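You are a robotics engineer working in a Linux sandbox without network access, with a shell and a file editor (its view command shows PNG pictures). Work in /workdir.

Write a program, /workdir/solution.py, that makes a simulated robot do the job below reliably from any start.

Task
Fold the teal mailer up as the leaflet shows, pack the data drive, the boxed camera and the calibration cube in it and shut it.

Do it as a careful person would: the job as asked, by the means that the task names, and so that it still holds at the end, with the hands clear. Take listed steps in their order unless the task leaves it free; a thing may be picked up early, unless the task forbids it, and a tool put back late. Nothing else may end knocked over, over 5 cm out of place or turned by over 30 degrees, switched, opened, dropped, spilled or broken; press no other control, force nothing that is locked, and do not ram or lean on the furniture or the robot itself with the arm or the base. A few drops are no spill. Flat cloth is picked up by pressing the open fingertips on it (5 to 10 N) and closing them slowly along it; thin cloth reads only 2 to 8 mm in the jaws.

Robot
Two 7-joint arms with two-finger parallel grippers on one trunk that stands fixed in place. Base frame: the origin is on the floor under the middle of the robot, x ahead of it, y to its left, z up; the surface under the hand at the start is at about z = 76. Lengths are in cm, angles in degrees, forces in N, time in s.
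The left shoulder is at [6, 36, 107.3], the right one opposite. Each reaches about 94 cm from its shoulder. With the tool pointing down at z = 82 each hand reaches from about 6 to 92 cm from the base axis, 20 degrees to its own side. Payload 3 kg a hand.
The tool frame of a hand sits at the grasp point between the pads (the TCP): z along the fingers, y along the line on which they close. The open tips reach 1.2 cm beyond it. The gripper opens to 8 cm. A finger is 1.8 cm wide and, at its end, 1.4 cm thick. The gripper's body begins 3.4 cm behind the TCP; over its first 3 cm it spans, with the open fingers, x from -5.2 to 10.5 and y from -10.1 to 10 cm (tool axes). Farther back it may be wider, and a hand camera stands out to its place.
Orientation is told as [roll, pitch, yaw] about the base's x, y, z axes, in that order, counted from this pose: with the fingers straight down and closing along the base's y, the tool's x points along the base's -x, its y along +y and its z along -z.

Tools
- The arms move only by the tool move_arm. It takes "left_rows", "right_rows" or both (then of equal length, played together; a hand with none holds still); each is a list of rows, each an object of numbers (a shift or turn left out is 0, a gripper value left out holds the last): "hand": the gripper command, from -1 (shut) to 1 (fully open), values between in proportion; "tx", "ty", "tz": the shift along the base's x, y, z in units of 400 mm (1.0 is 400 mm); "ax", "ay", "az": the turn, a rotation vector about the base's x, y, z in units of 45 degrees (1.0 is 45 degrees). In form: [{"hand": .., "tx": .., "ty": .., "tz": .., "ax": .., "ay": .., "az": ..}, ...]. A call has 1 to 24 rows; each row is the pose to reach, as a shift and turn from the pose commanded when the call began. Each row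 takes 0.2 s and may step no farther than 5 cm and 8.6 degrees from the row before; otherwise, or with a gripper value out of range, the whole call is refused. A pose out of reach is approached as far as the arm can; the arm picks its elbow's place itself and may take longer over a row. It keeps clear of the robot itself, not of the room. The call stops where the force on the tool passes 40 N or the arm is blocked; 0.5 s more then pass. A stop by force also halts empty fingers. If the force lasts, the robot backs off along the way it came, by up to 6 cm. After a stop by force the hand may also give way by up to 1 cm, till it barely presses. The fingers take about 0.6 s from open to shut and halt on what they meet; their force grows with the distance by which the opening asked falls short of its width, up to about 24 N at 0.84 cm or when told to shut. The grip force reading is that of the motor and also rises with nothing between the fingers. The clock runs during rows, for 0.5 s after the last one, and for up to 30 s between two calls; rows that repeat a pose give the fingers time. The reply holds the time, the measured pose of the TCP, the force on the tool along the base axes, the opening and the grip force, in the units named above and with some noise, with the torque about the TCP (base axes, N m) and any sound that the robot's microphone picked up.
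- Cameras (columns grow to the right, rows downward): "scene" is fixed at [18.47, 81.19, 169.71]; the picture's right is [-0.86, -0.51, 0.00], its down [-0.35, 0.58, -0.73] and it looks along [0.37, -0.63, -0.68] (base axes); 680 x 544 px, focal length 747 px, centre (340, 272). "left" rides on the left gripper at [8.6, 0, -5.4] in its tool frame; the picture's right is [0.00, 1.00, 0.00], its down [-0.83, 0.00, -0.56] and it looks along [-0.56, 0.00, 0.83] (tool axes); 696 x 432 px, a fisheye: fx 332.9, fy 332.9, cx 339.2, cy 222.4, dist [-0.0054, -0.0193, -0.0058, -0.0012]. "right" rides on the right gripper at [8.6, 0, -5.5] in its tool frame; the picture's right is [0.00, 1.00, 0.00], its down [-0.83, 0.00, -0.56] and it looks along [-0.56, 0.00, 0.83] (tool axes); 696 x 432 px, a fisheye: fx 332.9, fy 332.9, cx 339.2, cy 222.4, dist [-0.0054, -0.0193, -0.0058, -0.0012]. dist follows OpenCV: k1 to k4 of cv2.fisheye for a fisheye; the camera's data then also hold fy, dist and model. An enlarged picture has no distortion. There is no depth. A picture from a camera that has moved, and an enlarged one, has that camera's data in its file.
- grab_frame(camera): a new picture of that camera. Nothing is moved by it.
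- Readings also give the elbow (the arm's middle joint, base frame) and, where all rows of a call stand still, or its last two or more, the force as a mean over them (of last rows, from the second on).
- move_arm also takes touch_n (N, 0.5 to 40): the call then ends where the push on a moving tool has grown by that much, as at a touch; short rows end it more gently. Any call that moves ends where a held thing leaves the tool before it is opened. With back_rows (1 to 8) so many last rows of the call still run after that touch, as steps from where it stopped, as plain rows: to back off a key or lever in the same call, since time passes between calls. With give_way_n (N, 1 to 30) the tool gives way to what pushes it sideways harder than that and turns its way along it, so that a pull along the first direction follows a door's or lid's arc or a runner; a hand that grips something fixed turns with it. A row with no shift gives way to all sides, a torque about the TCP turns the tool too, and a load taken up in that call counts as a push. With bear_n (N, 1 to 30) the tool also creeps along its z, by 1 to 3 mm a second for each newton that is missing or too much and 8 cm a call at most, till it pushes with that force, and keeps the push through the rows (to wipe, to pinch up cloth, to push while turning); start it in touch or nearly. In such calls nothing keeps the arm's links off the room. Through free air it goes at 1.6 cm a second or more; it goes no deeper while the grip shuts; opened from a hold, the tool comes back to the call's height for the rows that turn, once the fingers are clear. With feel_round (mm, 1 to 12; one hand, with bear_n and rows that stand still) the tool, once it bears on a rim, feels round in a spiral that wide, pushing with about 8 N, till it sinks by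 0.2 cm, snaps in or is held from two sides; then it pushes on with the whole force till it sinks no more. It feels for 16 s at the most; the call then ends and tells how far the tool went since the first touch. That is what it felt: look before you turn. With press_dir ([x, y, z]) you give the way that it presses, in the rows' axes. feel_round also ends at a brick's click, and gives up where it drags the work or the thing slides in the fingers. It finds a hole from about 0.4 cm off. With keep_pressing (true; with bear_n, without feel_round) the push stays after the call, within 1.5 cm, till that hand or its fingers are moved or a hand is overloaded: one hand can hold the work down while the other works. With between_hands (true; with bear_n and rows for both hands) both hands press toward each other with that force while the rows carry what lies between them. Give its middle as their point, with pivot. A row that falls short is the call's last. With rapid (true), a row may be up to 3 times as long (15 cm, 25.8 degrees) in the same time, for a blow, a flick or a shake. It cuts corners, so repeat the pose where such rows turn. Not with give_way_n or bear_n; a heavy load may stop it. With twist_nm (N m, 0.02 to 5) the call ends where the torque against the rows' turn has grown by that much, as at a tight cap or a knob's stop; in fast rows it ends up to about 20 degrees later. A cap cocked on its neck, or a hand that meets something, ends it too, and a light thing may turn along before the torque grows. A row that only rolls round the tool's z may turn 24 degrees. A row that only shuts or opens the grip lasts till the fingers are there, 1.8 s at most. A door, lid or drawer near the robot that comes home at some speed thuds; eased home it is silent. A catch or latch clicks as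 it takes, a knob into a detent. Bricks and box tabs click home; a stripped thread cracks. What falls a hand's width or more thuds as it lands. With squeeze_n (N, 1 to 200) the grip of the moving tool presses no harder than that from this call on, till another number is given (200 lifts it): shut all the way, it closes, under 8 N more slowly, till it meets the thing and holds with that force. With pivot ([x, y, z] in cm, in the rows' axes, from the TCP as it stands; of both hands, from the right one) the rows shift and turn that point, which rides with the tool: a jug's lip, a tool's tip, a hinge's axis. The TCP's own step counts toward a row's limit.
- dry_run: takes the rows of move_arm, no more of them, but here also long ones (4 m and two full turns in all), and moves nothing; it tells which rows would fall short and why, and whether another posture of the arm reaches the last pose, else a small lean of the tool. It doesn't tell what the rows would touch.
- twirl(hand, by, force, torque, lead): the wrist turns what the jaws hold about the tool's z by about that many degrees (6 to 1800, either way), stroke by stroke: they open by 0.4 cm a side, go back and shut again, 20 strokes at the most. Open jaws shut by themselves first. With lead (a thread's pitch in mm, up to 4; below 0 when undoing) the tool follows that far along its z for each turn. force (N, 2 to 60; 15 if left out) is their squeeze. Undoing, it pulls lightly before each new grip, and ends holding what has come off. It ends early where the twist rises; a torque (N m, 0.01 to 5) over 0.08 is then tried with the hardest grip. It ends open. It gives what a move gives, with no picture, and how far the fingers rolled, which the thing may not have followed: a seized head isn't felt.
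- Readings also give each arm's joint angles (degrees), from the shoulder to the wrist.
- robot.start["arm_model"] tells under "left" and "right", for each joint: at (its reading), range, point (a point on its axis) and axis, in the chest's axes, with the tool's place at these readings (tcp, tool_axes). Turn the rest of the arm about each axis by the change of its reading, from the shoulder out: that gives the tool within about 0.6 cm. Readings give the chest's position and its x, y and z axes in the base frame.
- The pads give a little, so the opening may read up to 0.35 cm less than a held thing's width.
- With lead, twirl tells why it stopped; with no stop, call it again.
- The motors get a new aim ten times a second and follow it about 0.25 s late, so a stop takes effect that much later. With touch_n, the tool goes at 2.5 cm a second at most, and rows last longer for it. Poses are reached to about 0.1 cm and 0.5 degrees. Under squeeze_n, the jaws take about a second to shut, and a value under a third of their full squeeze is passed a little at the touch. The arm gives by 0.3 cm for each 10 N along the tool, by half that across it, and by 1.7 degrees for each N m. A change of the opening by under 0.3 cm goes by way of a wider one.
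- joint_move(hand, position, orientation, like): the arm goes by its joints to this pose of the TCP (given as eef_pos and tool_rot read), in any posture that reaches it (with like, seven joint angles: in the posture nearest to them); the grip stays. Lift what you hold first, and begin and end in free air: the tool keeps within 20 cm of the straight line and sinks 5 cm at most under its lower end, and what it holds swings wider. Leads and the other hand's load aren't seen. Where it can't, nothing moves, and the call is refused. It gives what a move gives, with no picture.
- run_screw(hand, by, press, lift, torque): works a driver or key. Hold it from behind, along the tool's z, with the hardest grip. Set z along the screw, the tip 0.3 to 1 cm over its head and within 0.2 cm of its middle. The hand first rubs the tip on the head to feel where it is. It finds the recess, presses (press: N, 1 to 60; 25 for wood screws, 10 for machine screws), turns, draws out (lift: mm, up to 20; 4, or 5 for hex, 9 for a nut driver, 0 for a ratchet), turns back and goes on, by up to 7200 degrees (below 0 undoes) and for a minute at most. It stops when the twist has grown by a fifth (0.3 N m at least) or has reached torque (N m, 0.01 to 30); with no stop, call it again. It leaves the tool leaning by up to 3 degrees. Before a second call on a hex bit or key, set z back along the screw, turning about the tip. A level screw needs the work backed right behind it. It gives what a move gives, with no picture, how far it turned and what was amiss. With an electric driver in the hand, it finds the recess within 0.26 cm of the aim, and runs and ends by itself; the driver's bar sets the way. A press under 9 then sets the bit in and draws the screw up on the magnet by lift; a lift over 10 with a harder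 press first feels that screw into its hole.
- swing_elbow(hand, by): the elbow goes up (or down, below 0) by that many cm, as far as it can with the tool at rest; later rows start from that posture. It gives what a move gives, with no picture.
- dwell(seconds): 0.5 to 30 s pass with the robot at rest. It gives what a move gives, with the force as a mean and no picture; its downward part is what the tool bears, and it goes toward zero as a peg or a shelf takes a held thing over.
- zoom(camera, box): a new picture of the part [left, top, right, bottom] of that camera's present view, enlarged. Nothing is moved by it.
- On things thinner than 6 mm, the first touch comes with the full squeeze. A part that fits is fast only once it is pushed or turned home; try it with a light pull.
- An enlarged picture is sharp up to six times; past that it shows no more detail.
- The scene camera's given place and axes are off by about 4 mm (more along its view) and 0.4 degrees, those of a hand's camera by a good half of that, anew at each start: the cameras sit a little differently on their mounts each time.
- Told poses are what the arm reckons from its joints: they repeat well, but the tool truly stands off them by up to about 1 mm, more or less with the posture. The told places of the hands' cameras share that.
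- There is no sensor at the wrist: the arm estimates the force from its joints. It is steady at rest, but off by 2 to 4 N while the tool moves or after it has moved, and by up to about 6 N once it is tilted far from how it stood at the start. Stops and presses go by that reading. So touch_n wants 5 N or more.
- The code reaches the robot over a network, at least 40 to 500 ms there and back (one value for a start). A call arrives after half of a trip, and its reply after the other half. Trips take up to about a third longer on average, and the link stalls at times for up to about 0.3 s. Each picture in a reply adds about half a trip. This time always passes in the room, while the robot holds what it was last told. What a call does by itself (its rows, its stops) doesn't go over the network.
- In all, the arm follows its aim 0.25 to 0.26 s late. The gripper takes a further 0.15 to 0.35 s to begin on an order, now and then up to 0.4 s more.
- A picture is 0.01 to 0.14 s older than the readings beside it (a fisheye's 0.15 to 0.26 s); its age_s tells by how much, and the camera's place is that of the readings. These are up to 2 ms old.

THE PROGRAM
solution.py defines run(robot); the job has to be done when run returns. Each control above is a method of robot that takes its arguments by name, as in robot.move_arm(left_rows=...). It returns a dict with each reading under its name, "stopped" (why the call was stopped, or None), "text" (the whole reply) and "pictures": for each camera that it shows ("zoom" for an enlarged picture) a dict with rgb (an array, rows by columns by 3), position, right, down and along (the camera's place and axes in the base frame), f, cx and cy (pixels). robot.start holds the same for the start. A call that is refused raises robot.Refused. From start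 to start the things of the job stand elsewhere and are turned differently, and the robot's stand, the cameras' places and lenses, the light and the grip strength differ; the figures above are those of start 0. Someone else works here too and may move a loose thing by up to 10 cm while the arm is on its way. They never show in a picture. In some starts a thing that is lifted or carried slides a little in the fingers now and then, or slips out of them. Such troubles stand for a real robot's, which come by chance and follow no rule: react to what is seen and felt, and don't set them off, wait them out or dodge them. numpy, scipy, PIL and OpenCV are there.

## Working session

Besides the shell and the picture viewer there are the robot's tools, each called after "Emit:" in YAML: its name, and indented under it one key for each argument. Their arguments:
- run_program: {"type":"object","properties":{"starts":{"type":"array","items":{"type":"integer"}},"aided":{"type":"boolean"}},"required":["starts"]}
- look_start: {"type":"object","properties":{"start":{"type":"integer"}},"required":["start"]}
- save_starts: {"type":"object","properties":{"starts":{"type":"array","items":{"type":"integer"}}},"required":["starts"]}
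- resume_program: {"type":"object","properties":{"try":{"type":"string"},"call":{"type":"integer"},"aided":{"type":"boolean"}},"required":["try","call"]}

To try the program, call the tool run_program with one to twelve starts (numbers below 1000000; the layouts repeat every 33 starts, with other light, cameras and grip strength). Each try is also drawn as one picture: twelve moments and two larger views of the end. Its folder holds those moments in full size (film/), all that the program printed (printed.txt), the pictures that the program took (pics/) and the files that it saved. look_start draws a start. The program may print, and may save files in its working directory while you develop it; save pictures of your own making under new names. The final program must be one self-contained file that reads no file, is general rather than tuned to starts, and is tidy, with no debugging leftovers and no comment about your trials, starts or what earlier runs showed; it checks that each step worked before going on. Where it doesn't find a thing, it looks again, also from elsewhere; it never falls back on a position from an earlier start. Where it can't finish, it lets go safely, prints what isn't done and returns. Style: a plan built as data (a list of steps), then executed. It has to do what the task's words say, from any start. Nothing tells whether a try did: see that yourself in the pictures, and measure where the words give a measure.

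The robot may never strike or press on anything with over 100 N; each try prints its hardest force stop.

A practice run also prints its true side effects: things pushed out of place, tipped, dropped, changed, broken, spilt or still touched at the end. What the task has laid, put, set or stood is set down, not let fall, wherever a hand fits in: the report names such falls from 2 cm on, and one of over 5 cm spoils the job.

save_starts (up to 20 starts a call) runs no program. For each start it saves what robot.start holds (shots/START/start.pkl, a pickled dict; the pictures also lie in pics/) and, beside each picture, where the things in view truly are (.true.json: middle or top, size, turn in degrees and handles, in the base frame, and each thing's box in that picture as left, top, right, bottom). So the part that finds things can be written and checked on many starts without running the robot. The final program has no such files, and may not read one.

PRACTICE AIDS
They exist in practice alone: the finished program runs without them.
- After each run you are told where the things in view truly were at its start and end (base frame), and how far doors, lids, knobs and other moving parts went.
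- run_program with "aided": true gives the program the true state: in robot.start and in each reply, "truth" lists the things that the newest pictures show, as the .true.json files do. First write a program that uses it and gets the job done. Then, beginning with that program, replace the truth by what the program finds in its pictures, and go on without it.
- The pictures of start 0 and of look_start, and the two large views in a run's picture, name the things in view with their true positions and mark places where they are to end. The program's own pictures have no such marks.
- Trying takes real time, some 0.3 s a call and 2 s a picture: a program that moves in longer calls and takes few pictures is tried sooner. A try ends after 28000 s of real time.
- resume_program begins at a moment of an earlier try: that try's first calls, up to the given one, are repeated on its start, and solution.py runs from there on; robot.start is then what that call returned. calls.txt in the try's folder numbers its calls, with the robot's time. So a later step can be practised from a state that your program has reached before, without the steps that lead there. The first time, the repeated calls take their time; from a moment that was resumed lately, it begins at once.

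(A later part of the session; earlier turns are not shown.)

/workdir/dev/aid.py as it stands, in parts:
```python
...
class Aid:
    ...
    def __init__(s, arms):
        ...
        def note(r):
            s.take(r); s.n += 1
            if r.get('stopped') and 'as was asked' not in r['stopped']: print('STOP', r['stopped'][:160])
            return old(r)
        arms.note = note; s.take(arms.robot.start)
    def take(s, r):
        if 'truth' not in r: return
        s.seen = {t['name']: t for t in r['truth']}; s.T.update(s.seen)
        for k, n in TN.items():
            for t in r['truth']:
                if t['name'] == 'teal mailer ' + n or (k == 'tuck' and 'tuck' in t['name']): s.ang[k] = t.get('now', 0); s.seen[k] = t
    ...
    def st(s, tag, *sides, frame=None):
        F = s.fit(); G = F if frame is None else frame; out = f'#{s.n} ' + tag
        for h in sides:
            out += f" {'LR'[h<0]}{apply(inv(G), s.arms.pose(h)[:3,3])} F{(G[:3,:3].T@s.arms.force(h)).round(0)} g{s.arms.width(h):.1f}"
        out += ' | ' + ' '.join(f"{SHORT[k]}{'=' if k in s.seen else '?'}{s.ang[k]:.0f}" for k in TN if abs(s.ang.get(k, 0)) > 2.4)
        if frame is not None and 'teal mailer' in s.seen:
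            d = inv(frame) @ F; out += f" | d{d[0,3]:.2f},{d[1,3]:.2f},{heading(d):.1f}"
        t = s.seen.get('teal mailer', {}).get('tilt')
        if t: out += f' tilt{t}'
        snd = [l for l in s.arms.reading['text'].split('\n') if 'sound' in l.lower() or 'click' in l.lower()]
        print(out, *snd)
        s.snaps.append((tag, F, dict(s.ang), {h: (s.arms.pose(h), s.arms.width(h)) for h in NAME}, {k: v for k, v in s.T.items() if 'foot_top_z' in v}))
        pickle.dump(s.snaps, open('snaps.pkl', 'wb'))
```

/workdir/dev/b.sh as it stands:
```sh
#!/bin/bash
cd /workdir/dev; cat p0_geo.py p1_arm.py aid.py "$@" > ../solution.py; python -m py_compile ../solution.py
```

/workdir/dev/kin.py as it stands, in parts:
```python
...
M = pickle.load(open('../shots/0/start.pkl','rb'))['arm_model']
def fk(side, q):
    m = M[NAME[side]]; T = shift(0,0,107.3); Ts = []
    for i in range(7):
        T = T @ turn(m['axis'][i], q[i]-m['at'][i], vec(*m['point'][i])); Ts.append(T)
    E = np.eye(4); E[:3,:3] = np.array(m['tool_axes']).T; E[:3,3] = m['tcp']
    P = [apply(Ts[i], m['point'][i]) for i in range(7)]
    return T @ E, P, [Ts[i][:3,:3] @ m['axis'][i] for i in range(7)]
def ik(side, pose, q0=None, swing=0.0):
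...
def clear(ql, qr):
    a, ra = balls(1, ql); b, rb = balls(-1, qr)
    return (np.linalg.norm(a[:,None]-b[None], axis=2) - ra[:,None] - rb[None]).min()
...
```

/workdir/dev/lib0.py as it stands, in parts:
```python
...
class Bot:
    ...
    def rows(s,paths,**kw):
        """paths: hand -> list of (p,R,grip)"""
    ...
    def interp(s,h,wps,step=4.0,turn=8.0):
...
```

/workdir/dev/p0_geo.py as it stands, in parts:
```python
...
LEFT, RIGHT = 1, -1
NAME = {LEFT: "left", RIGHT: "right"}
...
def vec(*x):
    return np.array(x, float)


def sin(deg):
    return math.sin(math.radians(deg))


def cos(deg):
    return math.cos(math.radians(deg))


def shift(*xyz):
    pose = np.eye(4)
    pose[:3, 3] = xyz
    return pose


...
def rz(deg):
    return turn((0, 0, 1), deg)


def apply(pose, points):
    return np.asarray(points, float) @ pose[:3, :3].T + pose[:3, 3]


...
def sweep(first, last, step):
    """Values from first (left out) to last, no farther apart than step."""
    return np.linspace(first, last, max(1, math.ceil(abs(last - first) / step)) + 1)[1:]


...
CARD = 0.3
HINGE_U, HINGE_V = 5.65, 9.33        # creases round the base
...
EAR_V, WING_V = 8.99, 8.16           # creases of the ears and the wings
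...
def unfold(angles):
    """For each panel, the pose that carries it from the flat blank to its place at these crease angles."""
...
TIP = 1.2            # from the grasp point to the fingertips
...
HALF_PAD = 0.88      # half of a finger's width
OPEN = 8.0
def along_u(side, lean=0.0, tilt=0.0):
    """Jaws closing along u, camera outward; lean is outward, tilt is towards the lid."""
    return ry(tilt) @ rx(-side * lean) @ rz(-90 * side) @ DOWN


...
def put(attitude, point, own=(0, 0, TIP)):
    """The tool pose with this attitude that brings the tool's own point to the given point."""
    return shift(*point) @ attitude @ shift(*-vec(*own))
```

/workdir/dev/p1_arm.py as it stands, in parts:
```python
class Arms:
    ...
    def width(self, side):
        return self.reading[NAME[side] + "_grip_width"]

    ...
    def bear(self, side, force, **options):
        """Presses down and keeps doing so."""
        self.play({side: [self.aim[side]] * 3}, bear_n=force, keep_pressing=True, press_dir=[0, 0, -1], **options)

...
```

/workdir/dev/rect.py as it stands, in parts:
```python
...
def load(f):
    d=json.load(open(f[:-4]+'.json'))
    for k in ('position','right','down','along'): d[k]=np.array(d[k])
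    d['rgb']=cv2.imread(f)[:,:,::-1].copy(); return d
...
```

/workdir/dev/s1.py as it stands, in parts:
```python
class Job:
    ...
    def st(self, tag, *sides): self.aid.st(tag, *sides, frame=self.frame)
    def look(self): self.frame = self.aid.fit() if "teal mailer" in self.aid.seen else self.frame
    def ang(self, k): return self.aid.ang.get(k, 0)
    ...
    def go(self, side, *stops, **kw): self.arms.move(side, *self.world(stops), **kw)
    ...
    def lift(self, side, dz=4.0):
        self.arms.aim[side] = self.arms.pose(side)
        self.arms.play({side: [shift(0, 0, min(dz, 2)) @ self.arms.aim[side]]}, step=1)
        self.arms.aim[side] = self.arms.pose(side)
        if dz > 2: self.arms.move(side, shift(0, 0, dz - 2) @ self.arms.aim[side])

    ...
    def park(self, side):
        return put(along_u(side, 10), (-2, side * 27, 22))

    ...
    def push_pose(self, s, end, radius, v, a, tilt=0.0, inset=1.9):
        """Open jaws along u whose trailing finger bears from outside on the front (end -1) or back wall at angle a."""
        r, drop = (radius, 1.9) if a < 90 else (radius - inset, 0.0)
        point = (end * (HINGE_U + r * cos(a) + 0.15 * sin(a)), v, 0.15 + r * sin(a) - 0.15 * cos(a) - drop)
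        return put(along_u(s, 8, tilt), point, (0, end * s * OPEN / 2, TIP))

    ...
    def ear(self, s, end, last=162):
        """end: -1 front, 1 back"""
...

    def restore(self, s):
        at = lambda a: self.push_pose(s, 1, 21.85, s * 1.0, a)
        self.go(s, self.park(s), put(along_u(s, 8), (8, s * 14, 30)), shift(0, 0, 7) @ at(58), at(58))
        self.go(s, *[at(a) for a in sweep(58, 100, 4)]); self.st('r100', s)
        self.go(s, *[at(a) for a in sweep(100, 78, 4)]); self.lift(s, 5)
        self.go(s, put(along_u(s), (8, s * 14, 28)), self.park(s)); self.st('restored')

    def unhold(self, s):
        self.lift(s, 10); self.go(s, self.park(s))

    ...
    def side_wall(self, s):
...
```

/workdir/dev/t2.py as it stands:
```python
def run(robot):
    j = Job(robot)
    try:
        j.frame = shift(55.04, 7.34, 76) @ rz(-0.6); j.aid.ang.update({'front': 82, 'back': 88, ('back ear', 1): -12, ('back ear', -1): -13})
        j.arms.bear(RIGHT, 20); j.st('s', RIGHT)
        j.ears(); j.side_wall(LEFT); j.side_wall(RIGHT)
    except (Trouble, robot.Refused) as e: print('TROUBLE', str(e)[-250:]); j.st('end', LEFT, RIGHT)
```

Emit:
resume_program:
  try: "039_start0"
  call: 54
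  aided: true

```text
start 0: the program ran to its end; ended at 159 s after 5 calls; force stops 0; side effects: mailer left back ear is still touched; mailer right inner is still touched; picture: runs/040_start0/film.png
truly, at the start (base frame, cm): teal mailer middle [54.8, 1.2, 76.1], turned -105.0 degrees; data drive middle [54.7, -36.3, 77.3], turned -25.0 degrees; teal mailer inside top [55.1, 1.1, 76.3], turned -105.0 degrees; boxed camera middle [57.4, -29.3, 77.7], turned -18.0 degrees; calibration cube middle [52.2, -42.8, 77.8], turned -9.0 degrees; teal mailer left outer wall middle [58.0, 13.0, 76.1], turned to -0.0 degrees (shut 90.0, open 0.0); teal mailer left back ear middle [65.9, 10.0, 76.1], turned to 0.0 degrees (shut 90.0, open 0.0); teal mailer left wall top middle [58.9, 16.1, 76.1], turned to 0.0 degrees (shut 90.0, open 0.0); teal mailer left inner wall middle [59.7, 19.2, 76.1], turned to 0.0 degrees (shut 90.0, open 0.0); teal mailer left front ear middle [49.7, 14.5, 76.1], turned to -0.0 degrees (shut 90.0, open 0.0); teal mailer back wall middle [63.0, -1.1, 76.1], turned to -0.0 degrees (shut 90.0, open 0.0); teal mailer left lid wing middle [73.9, 6.6, 76.1], turned to 0.0 degrees (shut 90.0, open 0.0); teal mailer front wall middle [46.5, 3.5, 76.1], turned to 0.0 degrees (shut 90.0, open 0.0); teal mailer lid middle [71.1, -3.3, 76.1], turned to -0.0 degrees (shut 90.0, open 0.0); post tray middle [54.7, -36.3, 76.6], turned -21.0 degrees; teal mailer right back ear middle [59.8, -12.1, 76.1], turned to 0.0 degrees (shut 90.0, open 0.0)
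truly, at the end (base frame, cm): teal mailer middle [55.1, 7.4, 76.2], turned -91.0 degrees; data drive middle [54.7, -36.3, 77.3], turned -25.0 degrees; teal mailer inside top [55.5, 7.3, 76.3], turned -91.0 degrees; boxed camera middle [57.4, -29.3, 77.7], turned -18.0 degrees; calibration cube middle [52.2, -42.8, 77.8], turned -9.0 degrees; teal mailer right inner wall middle [54.8, -11.3, 76.1], turned to 0.4 degrees (shut 90.0, open 0.0); teal mailer right wall top middle [54.9, -8.1, 76.1], turned to -0.4 degrees (shut 90.0, open 0.0); teal mailer back wall middle [61.4, 7.3, 79.0], turned to 78.1 degrees (shut 90.0, open 0.0); teal mailer right outer wall middle [54.9, -4.9, 76.2], turned to -0.0 degrees (shut 90.0, open 0.0); teal mailer left back ear middle [60.0, 14.2, 79.2], turned to 144.1 degrees (shut 90.0, open 0.0); teal mailer front wall middle [49.0, 7.5, 79.0], turned to 81.3 degrees (shut 90.0, open 0.0); teal mailer right back ear middle [61.7, -4.2, 78.7], turned to -13.2 degrees (shut 90.0, open 0.0); teal mailer right front ear middle [48.8, -4.0, 78.9], turned to -1.0 degrees (shut 90.0, open 0.0); teal mailer lid middle [62.9, 7.2, 87.2], turned to 1.9 degrees (shut 90.0, open 0.0); teal mailer left outer wall middle [55.3, 19.6, 76.2], turned to 0.0 degrees (shut 90.0, open 0.0); teal mailer left front ear middle [49.2, 18.9, 78.9], turned to -1.0 degrees (shut 90.0, open 0.0)
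truly, parts that move: teal mailer left outer wall turns from 90 (shut) to 0 (open) degrees: -0 at the start, -0 to 0.5 on the way, 0 at the end; teal mailer left back ear turns from 90 (shut) to 0 (open) degrees: 0 at the start, -13.2 to 144.1 on the way, 144.1 at the end; teal mailer left wall top turns from 90 (shut) to 0 (open) degrees: 0 at the start, 0 to 0 on the way, 0 at the end; teal mailer left inner wall turns from 90 (shut) to 0 (open) degrees: 0 at the start, 0 to 0 on the way, -0 at the end; teal mailer left front ear turns from 90 (shut) to 0 (open) degrees: -0 at the start, -9.8 to -0 on the way, -1 at the end; teal mailer back wall turns from 90 (shut) to 0 (open) degrees: -0 at the start, -0 to 148.2 on the way, 78.1 at the end; teal mailer left lid wing turns from 90 (shut) to 0 (open) degrees: 0 at the start, 0 to 0.1 on the way, 0.1 at the end; teal mailer front wall turns from 90 (shut) to 0 (open) degrees: 0 at the start, 0 to 141.1 on the way, 81.3 at the end
#1 s R[  0.35 -18.36   1.6 ] F[-1.  1. 20.] g8.0 | F=82 B=88 Lbe?-12 Rbe=-13 | d0.04,0.01,-0.1
#3 e60 L[-0.01  7.88  3.84] F[ 2.  1. -3.] g8.0 | F?82 B=91 Lbe=60 Rbe=-13 | d0.01,0.00,-0.0
#4 e110 L[0.77 3.91 3.77] F[ 0.  2. -1.] g8.0 | F=81 B=90 Lbe=108 Rbe=-13 | d0.04,-0.01,-0.0
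STOP stopped in row 9 (left hand): the arm was blocked (hand on something outside); the commanded pose is now the measured one
TROUBLE stopped in row 9 (left hand): the arm was blocked (hand on something outside); the commanded pose is now the measured one
#5 end L[2.03 1.25 3.67] F[ 0. -1. -3.] g8.0 R[  0.35 -18.38   1.6 ] F[ 1.  2. 18.] g8.0 | F=81 B=78 Lbe=144 Rbe=-13 | d0.07,-0.01,-0.2
```

```bash
cd /workdir/dev; ls ../runs/040_start0/film; python view.py ../runs/040_start0 ltp e110 end; python - <<'E'
from PIL import Image
import glob
f=sorted(glob.glob('/workdir/runs/040_start0/film/*'))[-1]
im=Image.open(f); print(im.size); im.save('/tmp/a.png')
E
```

```text
00_70s.png
01_77s.png
02_82s.png
03_88s.png
04_97s.png
05_103s.png
06_120s.png
07_129s.png
08_138s.png
09_149s.png
10_158s.png
11_159s.png
(640, 400)
```

View /tmp/a.png

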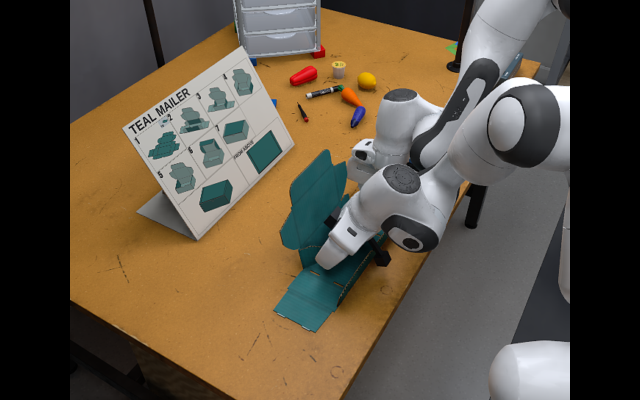

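View /tmp/m.png

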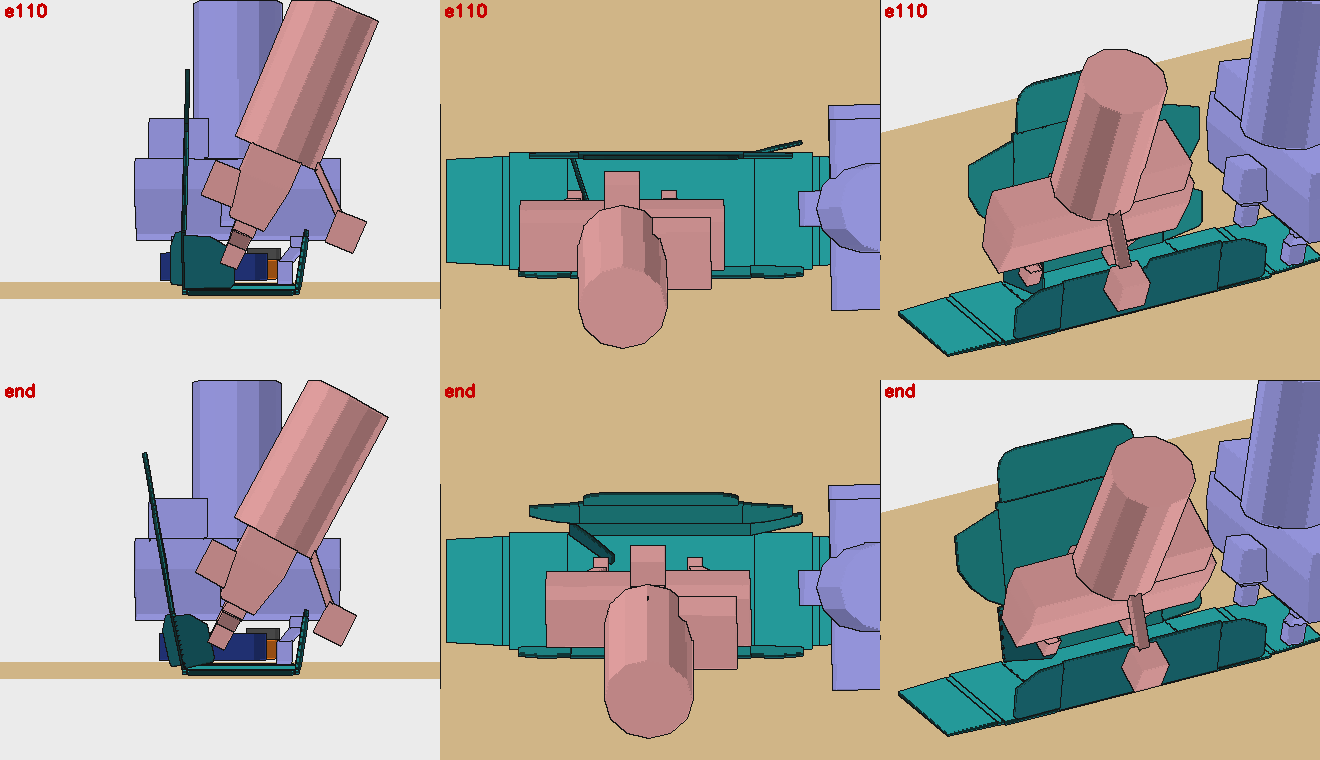

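```bash
cd /workdir/dev; cat > k1.py <<'E'
from kin import *
S=pickle.load(open('../runs/040_start0/snaps.pkl','rb'))
for tag,F,a,h,_ in S:
    q={s:ik(s,h[s][0]) for s in h}
    print(tag, clear(q[1][0],q[-1][0]), q[1][0].round(0), q[-1][0].round(0), q[1][1])
print(M['left']['range'])
E
python k1.py; tail -3 ../runs/040_start0/calls.txt
```

```text
s 37.79088433290265 [  -1.   -4.    0.  136.   13.   49. -102.] [ 27.  31.  -0. 127.  22.  20. -84.] 6.038625550727686e-09
e60 12.201008635872842 [ 32.  27.  -0. 133.  66.  -1. -65.] [ 27.  31.  -0. 127.  22.  20. -84.] 1.1886365974239098e-07
e110 14.7876118906518 [ 21.  29.  -0. 128. -75.   8.  93.] [ 27.  31.  -0. 127.  22.  20. -84.] 3.2294095251563245e-09
end 2.695930346756633 [ 42.  41.  -0. 109. 113. -20. -76.] [ 27.  31.  -0. 127.  23.  20. -84.] 1.1731739892719593e-11
[[-164.0, 164.0], [-99.0, 99.0], [-164.0, 164.0], [6.0, 174.0], [-164.0, 164.0], [-33.0, 179.0], [-209.0, 119.0]]
57 152.5 s move_arm
58 155.8 s move_arm
59 158.4 s move_arm
```

```bash
cd /workdir/dev; cat > k1.py <<'E'
from kin import *
np.set_printoptions(precision=0,suppress=True,linewidth=150)
for run,tags in (('040',('e60','e110','end')),('039',('f159','b142','press')),('036',('a20','hook','top','mid'))):
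  for tag,F,a,h,_ in pickle.load(open(f'../runs/{run}_start0/snaps.pkl','rb')):
    if tag not in tags: continue
    for sw in (0,12,22):
        q={s:ik(s,h[s][0],swing=sw) for s in h}
        print(tag, sw, round(clear(q[1][0],q[-1][0]),1), q[1][0], q[-1][0], fk(1,q[1][0])[1][3])
E
python k1.py
```

```text
e60 0 12.2 [ 32.  27.  -0. 133.  66.  -1. -65.] [ 27.  31.  -0. 127.  22.  20. -84.] [ 25.  24. 132.]
e60 12 20.7 [-30.  39.  42. 130. -88.  16.  57.] [-20.  42.  41. 125. -44.  26. -37.] [ 30.  43. 128.]
e60 22 20.7 [-42.  48.  55. 130. -95.  27.  56.] [-39.  61.  61. 121. -72.  44. -23.] [ 30.  49. 125.]
e110 0 14.8 [ 21.  29.  -0. 128. -75.   8.  93.] [ 27.  31.  -0. 127.  22.  20. -84.] [ 27.  28. 131.]
e110 12 14.8 [-21.  39.  44. 127. -94.  30.  97.] [-20.  42.  41. 125. -44.  26. -37.] [ 31.  40. 128.]
e110 22 14.8 [ -41.   60.   66.  128. -106.   52.   93.] [-39.  61.  61. 121. -72.  44. -23.] [ 33.  49. 120.]
end 0 2.7 [ 42.  41.  -0. 109. 113. -20. -76.] [ 27.  31.  -0. 127.  23.  20. -84.] [ 26.  18. 126.]
end 12 12.2 [ -17.   41.   43.  123. -102.   32.  106.] [-20.  42.  41. 125. -44.  26. -37.] [ 32.  38. 127.]
end 22 12.2 [ -27.   49.   55.  124. -107.   42.  103.] [-39.  62.  61. 121. -73.  45. -22.] [ 33.  42. 124.]
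f159 0 7.1 [ 32.  33.  -0. 119.  17.  26. -72.] [ 27.  31.  -0. 127.  23.  20. -83.] [ 26.  23. 129.]
f159 12 8.9 [-12.  44.  42. 117. -41.  32. -33.] [-20.  42.  41. 125. -45.  26. -36.] [ 33.  36. 126.]
f159 22 8.9 [-31.  66.  65. 114. -71.  51. -19.] [-40.  63.  62. 121. -74.  45. -21.] [ 36.  45. 117.]
b142 0 12.9 [ 29.  16.  -0. 120.  24.  76. -73.] [ 27.  31.  -0. 127.  23.  20. -83.] [ 21.  28. 135.]
b142 12 12.9 [-29.  31.  61. 121.  -0.  71. -54.] [-20.  42.  41. 125. -44.  26. -36.] [ 27.  39. 132.]
b142 22 12.9 [-42.  59.  79. 120. -27.  78. -32.] [-41.  65.  64. 121. -76.  48. -21.] [ 32.  49. 122.]
press 0 9.5 [ 27.  34.  -0. 108.  20.  58. -77.] [ 27.  31.  -0. 127.  23.  20. -83.] [ 28.  25. 129.]
press 12 11.9 [-15.  46.  46. 108. -18.  57. -53.] [-20.  42.  41. 125. -44.  26. -36.] [ 33.  37. 125.]
press 22 11.9 [-32.  68.  67. 105. -46.  69. -36.] [-41.  66.  64. 121. -76.  48. -21.] [ 36.  45. 116.]
a20 0 13.5 [  37.   15.   -0.  141.   38.   23. -103.] [ 25.  45.  -0. 101.  50.  25. -93.] [ 19.  26. 136.]
a20 12 20.4 [-27.  29.  55. 142. -26.  20. -57.] [-15.  56.  39. 103. -28.  19. -42.] [ 26.  39. 133.]
a20 22 20.6 [-42.  46.  66. 139. -57.  32. -36.] [-26.  68.  53. 100. -56.  28. -26.] [ 30.  47. 127.]
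hook 0 14.5 [ 27.  28.  -0. 143. -31. -20. -50.] [ 25.  45.  -0. 101.  50.  25. -93.] [ 26.  26. 131.]
hook 12 20.3 [  -2.   35.   43.  141.   41.  -21. -121.] [-15.  56.  39. 103. -28.  19. -42.] [ 29.  31. 130.]
hook 22 20.2 [ -15.   49.   61.  134.   65.  -33. -154.] [-28.  70.  55. 100. -59.  29. -24.] [ 34.  36. 125.]
top 0 8.4 [  36.   17.   -0.  129.   42.    9. -113.] [ 25.  45.  -0. 101.  50.  25. -93.] [ 20.  26. 135.]
top 12 15.3 [-28.  32.  55. 127. -57.  14. -39.] [-15.  56.  39. 103. -28.  19. -42.] [ 28.  40. 131.]
top 22 15.3 [-38.  45.  67. 125. -75.  25. -29.] [-26.  68.  53. 100. -56.  28. -26.] [ 30.  45. 127.]
mid 0 10.8 [  38.   14.   -0.  137.   45.   11. -113.] [ 25.  45.  -0. 101.  50.  25. -93.] [ 19.  26. 136.]
mid 12 18.0 [-30.  30.  56. 136. -53.  13. -40.] [-15.  56.  39. 103. -28.  19. -42.] [ 27.  40. 132.]
mid 22 18.1 [-43.  48.  70. 132. -76.  29. -26.] [-26.  68.  53. 100. -56.  28. -26.] [ 30.  48. 127.]
```

```bash
cd /workdir/dev; cat > t3.py <<'E'
def run(robot):
    j = Job(robot); j.frame = shift(55.04, 7.34, 76) @ rz(-0.6)
    s, end = LEFT, 1
    hinge = apply(unfold({'back': 90})['back'], (end * (HINGE_U + 3.3), s * EAR_V, CARD / 2)); hinge[2] = 0
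    def at(a):
        out, normal = vec(-end * sin(a), s * cos(a), 0), vec(end * cos(a), s * sin(a), 0)
        past = np.interp(a, (90, 125), (0, 1))
        att = rz(s * min(a, 90)) @ along_u(s, np.interp(a, (0, 90, 150), (18, 20, 28)))
        return put(att, hinge + (3.0 + 1.3 * past) * out + 0.15 * normal + vec(0, 0, 3.0), (-HALF_PAD, s * OPEN / 2, TIP)), OPEN
    print(robot.start['left_joint angles'], robot.start['right_joint angles'], robot.start['left_elbow'])
    try:
        for a in range(116, 160, 8):
            j.go(s, at(a)); j.st(str(a), s); print(j.arms.reading['left_joint angles'], j.arms.reading['left_elbow'])
    except Trouble as e: print(j.arms.reading['text'])
E
./b.sh s1.py t3.py
```

```text
(no output)
```

Emit:
resume_program:
  try: "040_start0"
  call: 58
  aided: true

```text
start 0: the program ran to its end; ended at 161 s after 5 calls; force stops 0; side effects: mailer left back ear is still touched; mailer right inner is still touched; picture: runs/041_start0/film.png
truly, at the start (base frame, cm): teal mailer middle [54.8, 1.2, 76.1], turned -105.0 degrees; data drive middle [54.7, -36.3, 77.3], turned -25.0 degrees; teal mailer inside top [55.1, 1.1, 76.3], turned -105.0 degrees; boxed camera middle [57.4, -29.3, 77.7], turned -18.0 degrees; calibration cube middle [52.2, -42.8, 77.8], turned -9.0 degrees; teal mailer left outer wall middle [58.0, 13.0, 76.1], turned to -0.0 degrees (shut 90.0, open 0.0); teal mailer left back ear middle [65.9, 10.0, 76.1], turned to 0.0 degrees (shut 90.0, open 0.0); teal mailer left wall top middle [58.9, 16.1, 76.1], turned to 0.0 degrees (shut 90.0, open 0.0); teal mailer left inner wall middle [59.7, 19.2, 76.1], turned to 0.0 degrees (shut 90.0, open 0.0); teal mailer left front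 ear middle [49.7, 14.5, 76.1], turned to -0.0 degrees (shut 90.0, open 0.0); teal mailer back wall middle [63.0, -1.1, 76.1], turned to -0.0 degrees (shut 90.0, open 0.0); teal mailer left lid wing middle [73.9, 6.6, 76.1], turned to 0.0 degrees (shut 90.0, open 0.0); teal mailer front wall middle [46.5, 3.5, 76.1], turned to 0.0 degrees (shut 90.0, open 0.0); teal mailer lid middle [71.1, -3.3, 76.1], turned to -0.0 degrees (shut 90.0, open 0.0); post tray middle [54.7, -36.3, 76.6], turned -21.0 degrees; teal mailer right back ear middle [59.8, -12.1, 76.1], turned to 0.0 degrees (shut 90.0, open 0.0)
truly, at the end (base frame, cm): teal mailer middle [55.1, 7.4, 76.2], turned -91.0 degrees; teal mailer inside top [55.5, 7.3, 76.3], turned -91.0 degrees; teal mailer right inner wall middle [54.8, -11.3, 76.1], turned to 0.4 degrees (shut 90.0, open 0.0); teal mailer right wall top middle [54.9, -8.1, 76.1], turned to -0.4 degrees (shut 90.0, open 0.0); teal mailer back wall middle [61.1, 7.3, 79.0], turned to 82.4 degrees (shut 90.0, open 0.0); teal mailer left back ear middle [59.5, 14.5, 79.1], turned to 135.7 degrees (shut 90.0, open 0.0); teal mailer right outer wall middle [54.9, -4.9, 76.2], turned to -0.0 degrees (shut 90.0, open 0.0); teal mailer front wall middle [49.0, 7.5, 79.0], turned to 81.3 degrees (shut 90.0, open 0.0); teal mailer right back ear middle [61.5, -4.2, 78.8], turned to -13.2 degrees (shut 90.0, open 0.0); teal mailer right front ear middle [48.8, -4.0, 78.9], turned to -1.0 degrees (shut 90.0, open 0.0); teal mailer lid middle [62.1, 7.2, 87.4], turned to 1.9 degrees (shut 90.0, open 0.0); teal mailer left outer wall middle [55.3, 19.6, 76.2], turned to 0.0 degrees (shut 90.0, open 0.0); teal mailer left front ear middle [49.2, 18.9,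 78.9], turned to -1.0 degrees (shut 90.0, open 0.0); teal mailer left lid wing middle [62.2, 17.6, 87.5], turned to 0.1 degrees (shut 90.0, open 0.0); teal mailer left wall top middle [55.4, 22.8, 76.2], turned to 0.0 degrees (shut 90.0, open 0.0); teal mailer right lid wing middle [61.9, -3.1, 87.5], turned to 0.1 degrees (shut 90.0, open 0.0)
truly, parts that move: teal mailer left outer wall turns from 90 (shut) to 0 (open) degrees: -0 at the start, -0 to -0 on the way, 0 at the end; teal mailer left back ear turns from 90 (shut) to 0 (open) degrees: 0 at the start, -13.2 to 135.7 on the way, 135.7 at the end; teal mailer left wall top turns from 90 (shut) to 0 (open) degrees: 0 at the start, 0 to 0 on the way, 0 at the end; teal mailer left inner wall turns from 90 (shut) to 0 (open) degrees: 0 at the start, 0 to 0 on the way, -0 at the end; teal mailer left front ear turns from 90 (shut) to 0 (open) degrees: -0 at the start, -1 to -0 on the way, -1 at the end; teal mailer back wall turns from 90 (shut) to 0 (open) degrees: -0 at the start, -0 to 90.9 on the way, 82.4 at the end; teal mailer left lid wing turns from 90 (shut) to 0 (open) degrees: 0 at the start, 0 to 0.1 on the way, 0.1 at the end; teal mailer front wall turns from 90 (shut) to 0 (open) degrees: 0 at the start, 0 to 81.6 on the way, 81.3 at the end
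[67.8, 36.8, -29.9, 129.9, 60.4, 1.6, -15.0] [12.2, 31.5, 13.0, 127.5, 3.1, 18.2, -70.0] [19.12, 14.7, 128.29]
#1 116 L[0.68 3.27 3.76] F[ 1.  0. -3.] g8.0 | F=81 B=88 Lbe=116 Rbe=-13 | d0.08,0.01,-0.1
[67.2, 36.8, -28.2, 129.6, 61.4, -0.1, -15.4] [19.19, 14.71, 128.19]
#2 124 L[0.69 2.67 3.72] F[ 0. -2. -3.] g8.0 | F=81 B=86 Lbe=122 Rbe=-13 | d0.09,0.01,-0.2
[65.8, 36.7, -26.3, 129.9, 57.7, -2.3, -11.9] [19.51, 14.9, 128.22]
#3 132 L[0.95 2.22 3.65] F[ 0.  1. -2.] g8.0 | F=81 B=85 Lbe=129 Rbe=-13 | d0.09,0.01,-0.2
[66.0, 37.5, -26.1, 129.2, 57.9, -3.4, -11.6] [19.49, 14.51, 127.9]
#4 140 L[1.37 1.72 3.62] F[ 1.  0. -2.] g8.0 | F=81 B=82 Lbe=136 Rbe=-13 | d0.09,0.01,-0.2
[66.2, 38.5, -25.9, 128.2, 58.1, -4.4, -11.2] [19.58, 14.21, 127.41]
STOP stopped in row 1 (left hand): the arm was blocked (hand on something outside); the commanded pose is now the measured one
time: 161.1
left_eef_pos: [56.42, 9.02, 79.61]
left_tool_rot: [0.1, -26.8, -0.6]
left_contact_force: [0.8, -0.2, -2.2]
left_wrist_torque: [0.06, -0.1, -0.04]
left_grip_width: 8.01
left_grip_force: 0.2
left_joint angles: [66.1, 38.4, -25.8, 128.2, 58.1, -4.4, -11.2]
left_elbow: [19.58, 14.21, 127.41]
right_eef_pos: [55.21, -11.03, 77.6]
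right_tool_rot: [-0.1, -8.5, 90.2]
right_contact_force: [0.2, 1.8, 18.8]
right_still pressing with: 20
right_wrist_torque: [-0.11, 0.28, 0.21]
right_grip_width: 7.98
right_grip_force: 0.1
right_joint angles: [12.1, 31.5, 13.1, 127.6, 3.1, 18.2, -70.0]
right_elbow: [28.5, -29.32, 130.01]
left joints allow a turn about the tool's z of: [310.0, 0.0]
chest position: [-0.03, 0.01, 107.3]
chest axes: [[1.0, 0.0, 0.0003], [0.0, 1.0, -0.0001], [-0.0003, 0.0001, 1.0]]
stops so far: 1
stopped in row 1 (left hand): the arm was blocked (hand on something outside); the commanded pose is now the measured one
```

```bash
cd /workdir/dev; python - <<'E'
s=open('aid.py').read()
s=s.replace("""            s.take(r); s.n += 1
""","""            s.take(r); s.n += 1
            s.log.append((s.pending, {h: (vec(*r[NAME[h] + '_joint angles']), vec(*r[NAME[h] + '_elbow'])) for h in NAME}, s.frame, s.tag)); s.pending = None
""").replace("s.n = 0\n","""s.n = 0; s.pending = None; s.tag = ''
        s.log = [(None, {h: (vec(*arms.reading[NAME[h] + '_joint angles']), vec(*arms.reading[NAME[h] + '_elbow'])) for h in NAME}, s.frame, '')]
        arms.spy = s
""",1).replace("""        pickle.dump(s.snaps, open('snaps.pkl', 'wb'))""","""        s.tag = tag; pickle.dump(s.snaps, open('snaps.pkl', 'wb')); pickle.dump(s.log, open('log.pkl', 'wb'))""")
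s=s.replace("""g{s.arms.width(h):.1f}\"""","""g{s.arms.width(h):.1f} e{s.arms.reading[NAME[h] + '_elbow'][1]:.0f}\"""")
open('aid.py','w').write(s)
s=open('p1_arm.py').read()
s=s.replace("""            reply = self.note(self.robot.move_arm""","""            self.spy.pending = {side: [p for p, _ in rows[first:first + 24]] for side, rows in tracks.items()}  # DEV
            reply = self.note(self.robot.move_arm""")
s=s.replace("""    def wait(self""","""    def raise_elbow(self, side):
        self.note(self.robot.swing_elbow(hand=NAME[side], by=20))

    def wait(self""")
open('p1_arm.py','w').write(s)
s=open('s1.py').read()
s=s.replace("(18, 20, 28)","(18, 20, 22)").replace("def ear(self, s, end, last=162)","def ear(self, s, end, last=160)")
s=s.replace("""        self.go(s, (shift(0, s * 3, 7) @ p, g), shift(0, s * 3, 0) @ p, p, step=3)
""","""        self.go(s, (shift(0, s * 3, 7) @ p, g)); self.st('pre', s); self.arms.raise_elbow(s); self.st('up', s)
        self.go(s, shift(0, s * 3, 0) @ p, p, step=3)
""")
open('s1.py','w').write(s)
E
./b.sh s1.py t2.py
```

```text
(no output)
```

Emit:
resume_program:
  try: "039_start0"
  call: 54
  aided: true

```text
start 0: the program ran to its end; ended at 264 s after 50 calls; force stops 1, the hardest at 40 N; side effects: mailer left inner is still touched; mailer flap is still touched; picture: runs/042_start0/film.png
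truly, at the start (base frame, cm): teal mailer middle [54.8, 1.2, 76.1], turned -105.0 degrees; data drive middle [54.7, -36.3, 77.3], turned -25.0 degrees; teal mailer inside top [55.1, 1.1, 76.3], turned -105.0 degrees; boxed camera middle [57.4, -29.3, 77.7], turned -18.0 degrees; calibration cube middle [52.2, -42.8, 77.8], turned -9.0 degrees; teal mailer left outer wall middle [58.0, 13.0, 76.1], turned to -0.0 degrees (shut 90.0, open 0.0); teal mailer left back ear middle [65.9, 10.0, 76.1], turned to 0.0 degrees (shut 90.0, open 0.0); teal mailer left wall top middle [58.9, 16.1, 76.1], turned to 0.0 degrees (shut 90.0, open 0.0); teal mailer left inner wall middle [59.7, 19.2, 76.1], turned to 0.0 degrees (shut 90.0, open 0.0); teal mailer left front ear middle [49.7, 14.5, 76.1], turned to -0.0 degrees (shut 90.0, open 0.0); teal mailer back wall middle [63.0, -1.1, 76.1], turned to -0.0 degrees (shut 90.0, open 0.0); teal mailer left lid wing middle [73.9, 6.6, 76.1], turned to 0.0 degrees (shut 90.0, open 0.0); teal mailer front wall middle [46.5, 3.5, 76.1], turned to 0.0 degrees (shut 90.0, open 0.0); teal mailer lid middle [71.1, -3.3, 76.1], turned to -0.0 degrees (shut 90.0, open 0.0); post tray middle [54.7, -36.3, 76.6], turned -21.0 degrees; teal mailer right back ear middle [59.8, -12.1, 76.1], turned to 0.0 degrees (shut 90.0, open 0.0)
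truly, at the end (base frame, cm): teal mailer middle [55.4, 7.3, 76.2], turned -91.0 degrees; data drive middle [54.7, -36.3, 77.3], turned -25.0 degrees; boxed camera middle [57.4, -29.3, 77.7], turned -18.0 degrees; calibration cube middle [52.2, -42.8, 77.8], turned -9.0 degrees; teal mailer left inner wall middle [55.7, 25.9, 76.1], turned to 0.4 degrees (shut 90.0, open 0.0); teal mailer left wall top middle [55.7, 22.8, 76.2], turned to -0.4 degrees (shut 90.0, open 0.0); teal mailer tuck flap middle [65.5, 7.1, 95.0], turned to 1.2 degrees (shut 90.0, open 0.0); teal mailer left outer wall middle [55.6, 19.5, 76.2], turned to 0.0 degrees (shut 90.0, open 0.0); teal mailer lid middle [63.7, 7.1, 87.1], turned to 1.7 degrees (shut 90.0, open 0.0); teal mailer left back ear middle [59.5, 16.3, 79.5], turned to 88.3 degrees (shut 90.0, open 0.0); teal mailer left front ear middle [51.8, 16.2, 79.4], turned to 93.5 degrees (shut 90.0, open 0.0); teal mailer right lid wing middle [63.6, -3.2, 87.2], turned to 1.1 degrees (shut 90.0, open 0.0); teal mailer left lid wing middle [63.9, 17.5, 87.2], turned to 0.1 degrees (shut 90.0, open 0.0); teal mailer back wall middle [61.8, 7.2, 79.0], turned to 75.6 degrees (shut 90.0, open 0.0); teal mailer right back ear middle [59.2, -1.6, 79.5], turned to 93.3 degrees (shut 90.0, open 0.0); teal mailer front wall middle [49.2, 7.4, 79.0], turned to 78.2 degrees (shut 90.0, open 0.0)
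truly, parts that move: teal mailer left outer wall turns from 90 (shut) to 0 (open) degrees: -0 at the start, -0 to 0.4 on the way, 0 at the end; teal mailer left back ear turns from 90 (shut) to 0 (open) degrees: 0 at the start, -13.2 to 151.2 on the way, 88.3 at the end; teal mailer left wall top turns from 90 (shut) to 0 (open) degrees: 0 at the start, -0.4 to 0 on the way, -0.4 at the end; teal mailer left inner wall turns from 90 (shut) to 0 (open) degrees: 0 at the start, 0 to 0.5 on the way, 0.4 at the end; teal mailer left front ear turns from 90 (shut) to 0 (open) degrees: -0 at the start, -1 to 160.2 on the way, 93.5 at the end; teal mailer back wall turns from 90 (shut) to 0 (open) degrees: -0 at the start, -0 to 90.7 on the way, 75.6 at the end; teal mailer left lid wing turns from 90 (shut) to 0 (open) degrees: 0 at the start, 0 to 0.1 on the way, 0.1 at the end; teal mailer front wall turns from 90 (shut) to 0 (open) degrees: 0 at the start, 0 to 91.4 on the way, 78.2 at the end
] g8.0 e14 | F=81 B=77 Lbe=151 Rbe=-13 | d0.05,-0.00,-0.1
#11 rel | F=81 B=76 Lbe=88 Rbe=-13 | d0.06,0.00,-0.2
#12 pre L[-7.84 17.15  9.38] F[ 3. -2. -1.] g0.0 e28 | F=81 B=76 Lbe=88 Rbe=-13 | d0.00,-0.00,-0.0
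#13 up L[-7.84 17.14  9.38] F[ 2. -2. -1.] g0.0 e28 | F=81 B=76 Lbe=88 Rbe=-13 | d0.00,-0.00,-0.0
#15 e60 L[-2.98 13.1   2.31] F[-1.  1. -0.] g0.0 e19 | F=90 B=76 Lfe=55 Lbe=88 Rbe=-13 | d0.14,-0.04,-0.6
#16 e110 L[-1.42  9.65  2.36] F[ 1.  1. -3.] g0.0 e18 | F=88 B=76 Lfe=109 Lbe=88 Rbe=-13 | d0.14,-0.04,-0.6
#17 e160 L[-3.31  6.74  2.35] F[ 2.  0. -2.] g0.0 e18 | F=79 B=76 Lfe=160 Lbe=88 Rbe=-13 | d0.14,-0.04,-0.6
#21 rel | F=78 B=76 Lfe=94 Lbe=88 Rbe=-13 | d0.10,-0.04,-0.5
#29 hold L[-0.06 18.37  1.61] F[-3.  0. 19.] g8.0 e48 | F=78 B=76 Lfe=94 Lbe=88 Rbe?-13 | d-0.00,-0.05,0.0
#30 pre R[  4.97 -17.5   10.96] F[-0.  0.  1.] g8.0 e-32 | F?78 B=76 Lfe=94 Lbe=88 Rbe=-13 | d0.01,-0.00,0.0
#31 up R[  4.91 -17.56  10.93] F[-0. -0.  0.] g8.0 e-32 | F?78 B=76 Lfe=94 Lbe=88 Rbe=-13 | d0.01,-0.00,0.0
#33 e60 R[ 0.71 -7.82  3.88] F[-1. -2.  1.] g8.0 e-17 | F=78 B=91 Lfe=94 Lbe=88 Rbe=55 | d0.02,-0.01,0.0
#34 e110 R[ 1.46 -3.89  3.87] F[-1. -2.  0.] g8.0 e-10 | F=78 B=90 Lfe=94 Lbe=88 Rbe=114 | d0.02,-0.00,0.0
#35 e160 R[ 3.37 -1.01  3.84] F[-3. -0.  1.] g8.0 e-9 | F=81 B=75 Lfe=94 Lbe=88 Rbe=159 | d0.04,-0.00,0.0
#39 rel | F=81 B=75 Lfe=94 Lbe=88 Rbe=93 | d0.05,-0.01,-0.1
#40 pre R[ -7.78 -17.02   9.38] F[1. 0. 1.] g0.0 e-23 | F=81 B=75 Lfe=94 Lbe=88 Rbe=93 | d0.00,0.00,0.0
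#41 up R[ -7.78 -17.03   9.36] F[1. 1. 1.] g0.0 e-26 | F=81 B=75 Lfe=94 Lbe=88 Rbe=93 | d0.00,0.00,0.0
#43 e60 R[ -2.89 -12.95   2.32] F[-1. -1.  1.] g0.0 e-20 | F=91 B=75 Lfe=94 Lbe=88 Rfe=57 Rbe=93 | d0.22,-0.01,0.6
#44 e110 R[-1.25 -9.48  2.36] F[-1. -2.  2.] g0.0 e-19 | F=89 B=75 Lfe=94 Lbe=88 Rfe=112 Rbe=93 | d0.22,-0.01,0.6
#45 e160 R[-3.2  -6.68  2.39] F[ 2. -0.  0.] g0.0 e-18 | F=79 B=75 Lfe=94 Lbe=88 Rfe=160 Rbe=93 | d0.22,-0.01,0.6
#49 rel | F=78 B=75 Lfe=94 Lbe=88 Rfe=94 Rbe=93 | d0.22,-0.01,0.6
STOP stopped in row 23 (left hand): the force on the tool passed its limit at 40 N (the readings are from after the stop); the commanded pose is now the measured one
TROUBLE stopped in row 23 (left hand): the force on the tool passed its limit at 40 N (the readings are from after the stop); the commanded pose is now the measured one
#50 end L[-0.04 18.43  1.65] F[ 1. -1. -2.] g8.0 e48 R[13.54 -1.01 18.3 ] F[-0. -0.  3.] g0.0 e-16 | F=78 B=76 Lfe=94 Lbe=88 Rfe=94 Rbe=93 | d0.22,0.04,0.6
```

```bash
cd /workdir/dev; python - <<'E'
s=open('s1.py').read()
old=s[s.index("    def restore("):s.index("    def unhold(")]
s=s.replace(old,'''    def restore(self, s):
        at = lambda a: self.push_pose(s, 1, 21.85, s * 1.0, a)
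        first = self.ang('back') - 9
        self.go(s, (self.park(s), OPEN), put(along_u(s, 8), (8, s * 14, 30)), shift(0, 0, 7) @ at(first), at(first))
        self.go(s, *[at(a) for a in sweep(first, 98, 4)]); self.st('r98', s)
        self.go(s, *[at(a) for a in sweep(98, 80, 4)]); self.lift(s, 5)
        self.go(s, put(along_u(s), (8, s * 14, 28)), self.park(s)); self.st('restored')

''')
s=s.replace("""self.st('pre', s); self.arms.raise_elbow(s); self.st('up', s)""","self.arms.raise_elbow(s)")
open('s1.py','w').write(s)
E
cat > t2.py <<'E'
def run(robot):
    j = Job(robot)
    try:
        j.frame = shift(55.4, 7.3, 76) @ rz(-0.6); j.aid.ang.update({'front': 78, 'back': 75})
        j.arms.bear(LEFT, 20); j.look(); j.restore(RIGHT); j.unhold(LEFT)
        j.side_wall(LEFT); j.side_wall(RIGHT)
    except (Trouble, robot.Refused) as e: print('TROUBLE', str(e)[-250:]); j.st('end', LEFT, RIGHT)
E
./b.sh s1.py t2.py; tail -4 ../runs/042_start0/calls.txt
```

```text
101 255.8 s move_arm
102 257.1 s move_arm
103 258.5 s move_arm
104 264.1 s move_arm
```

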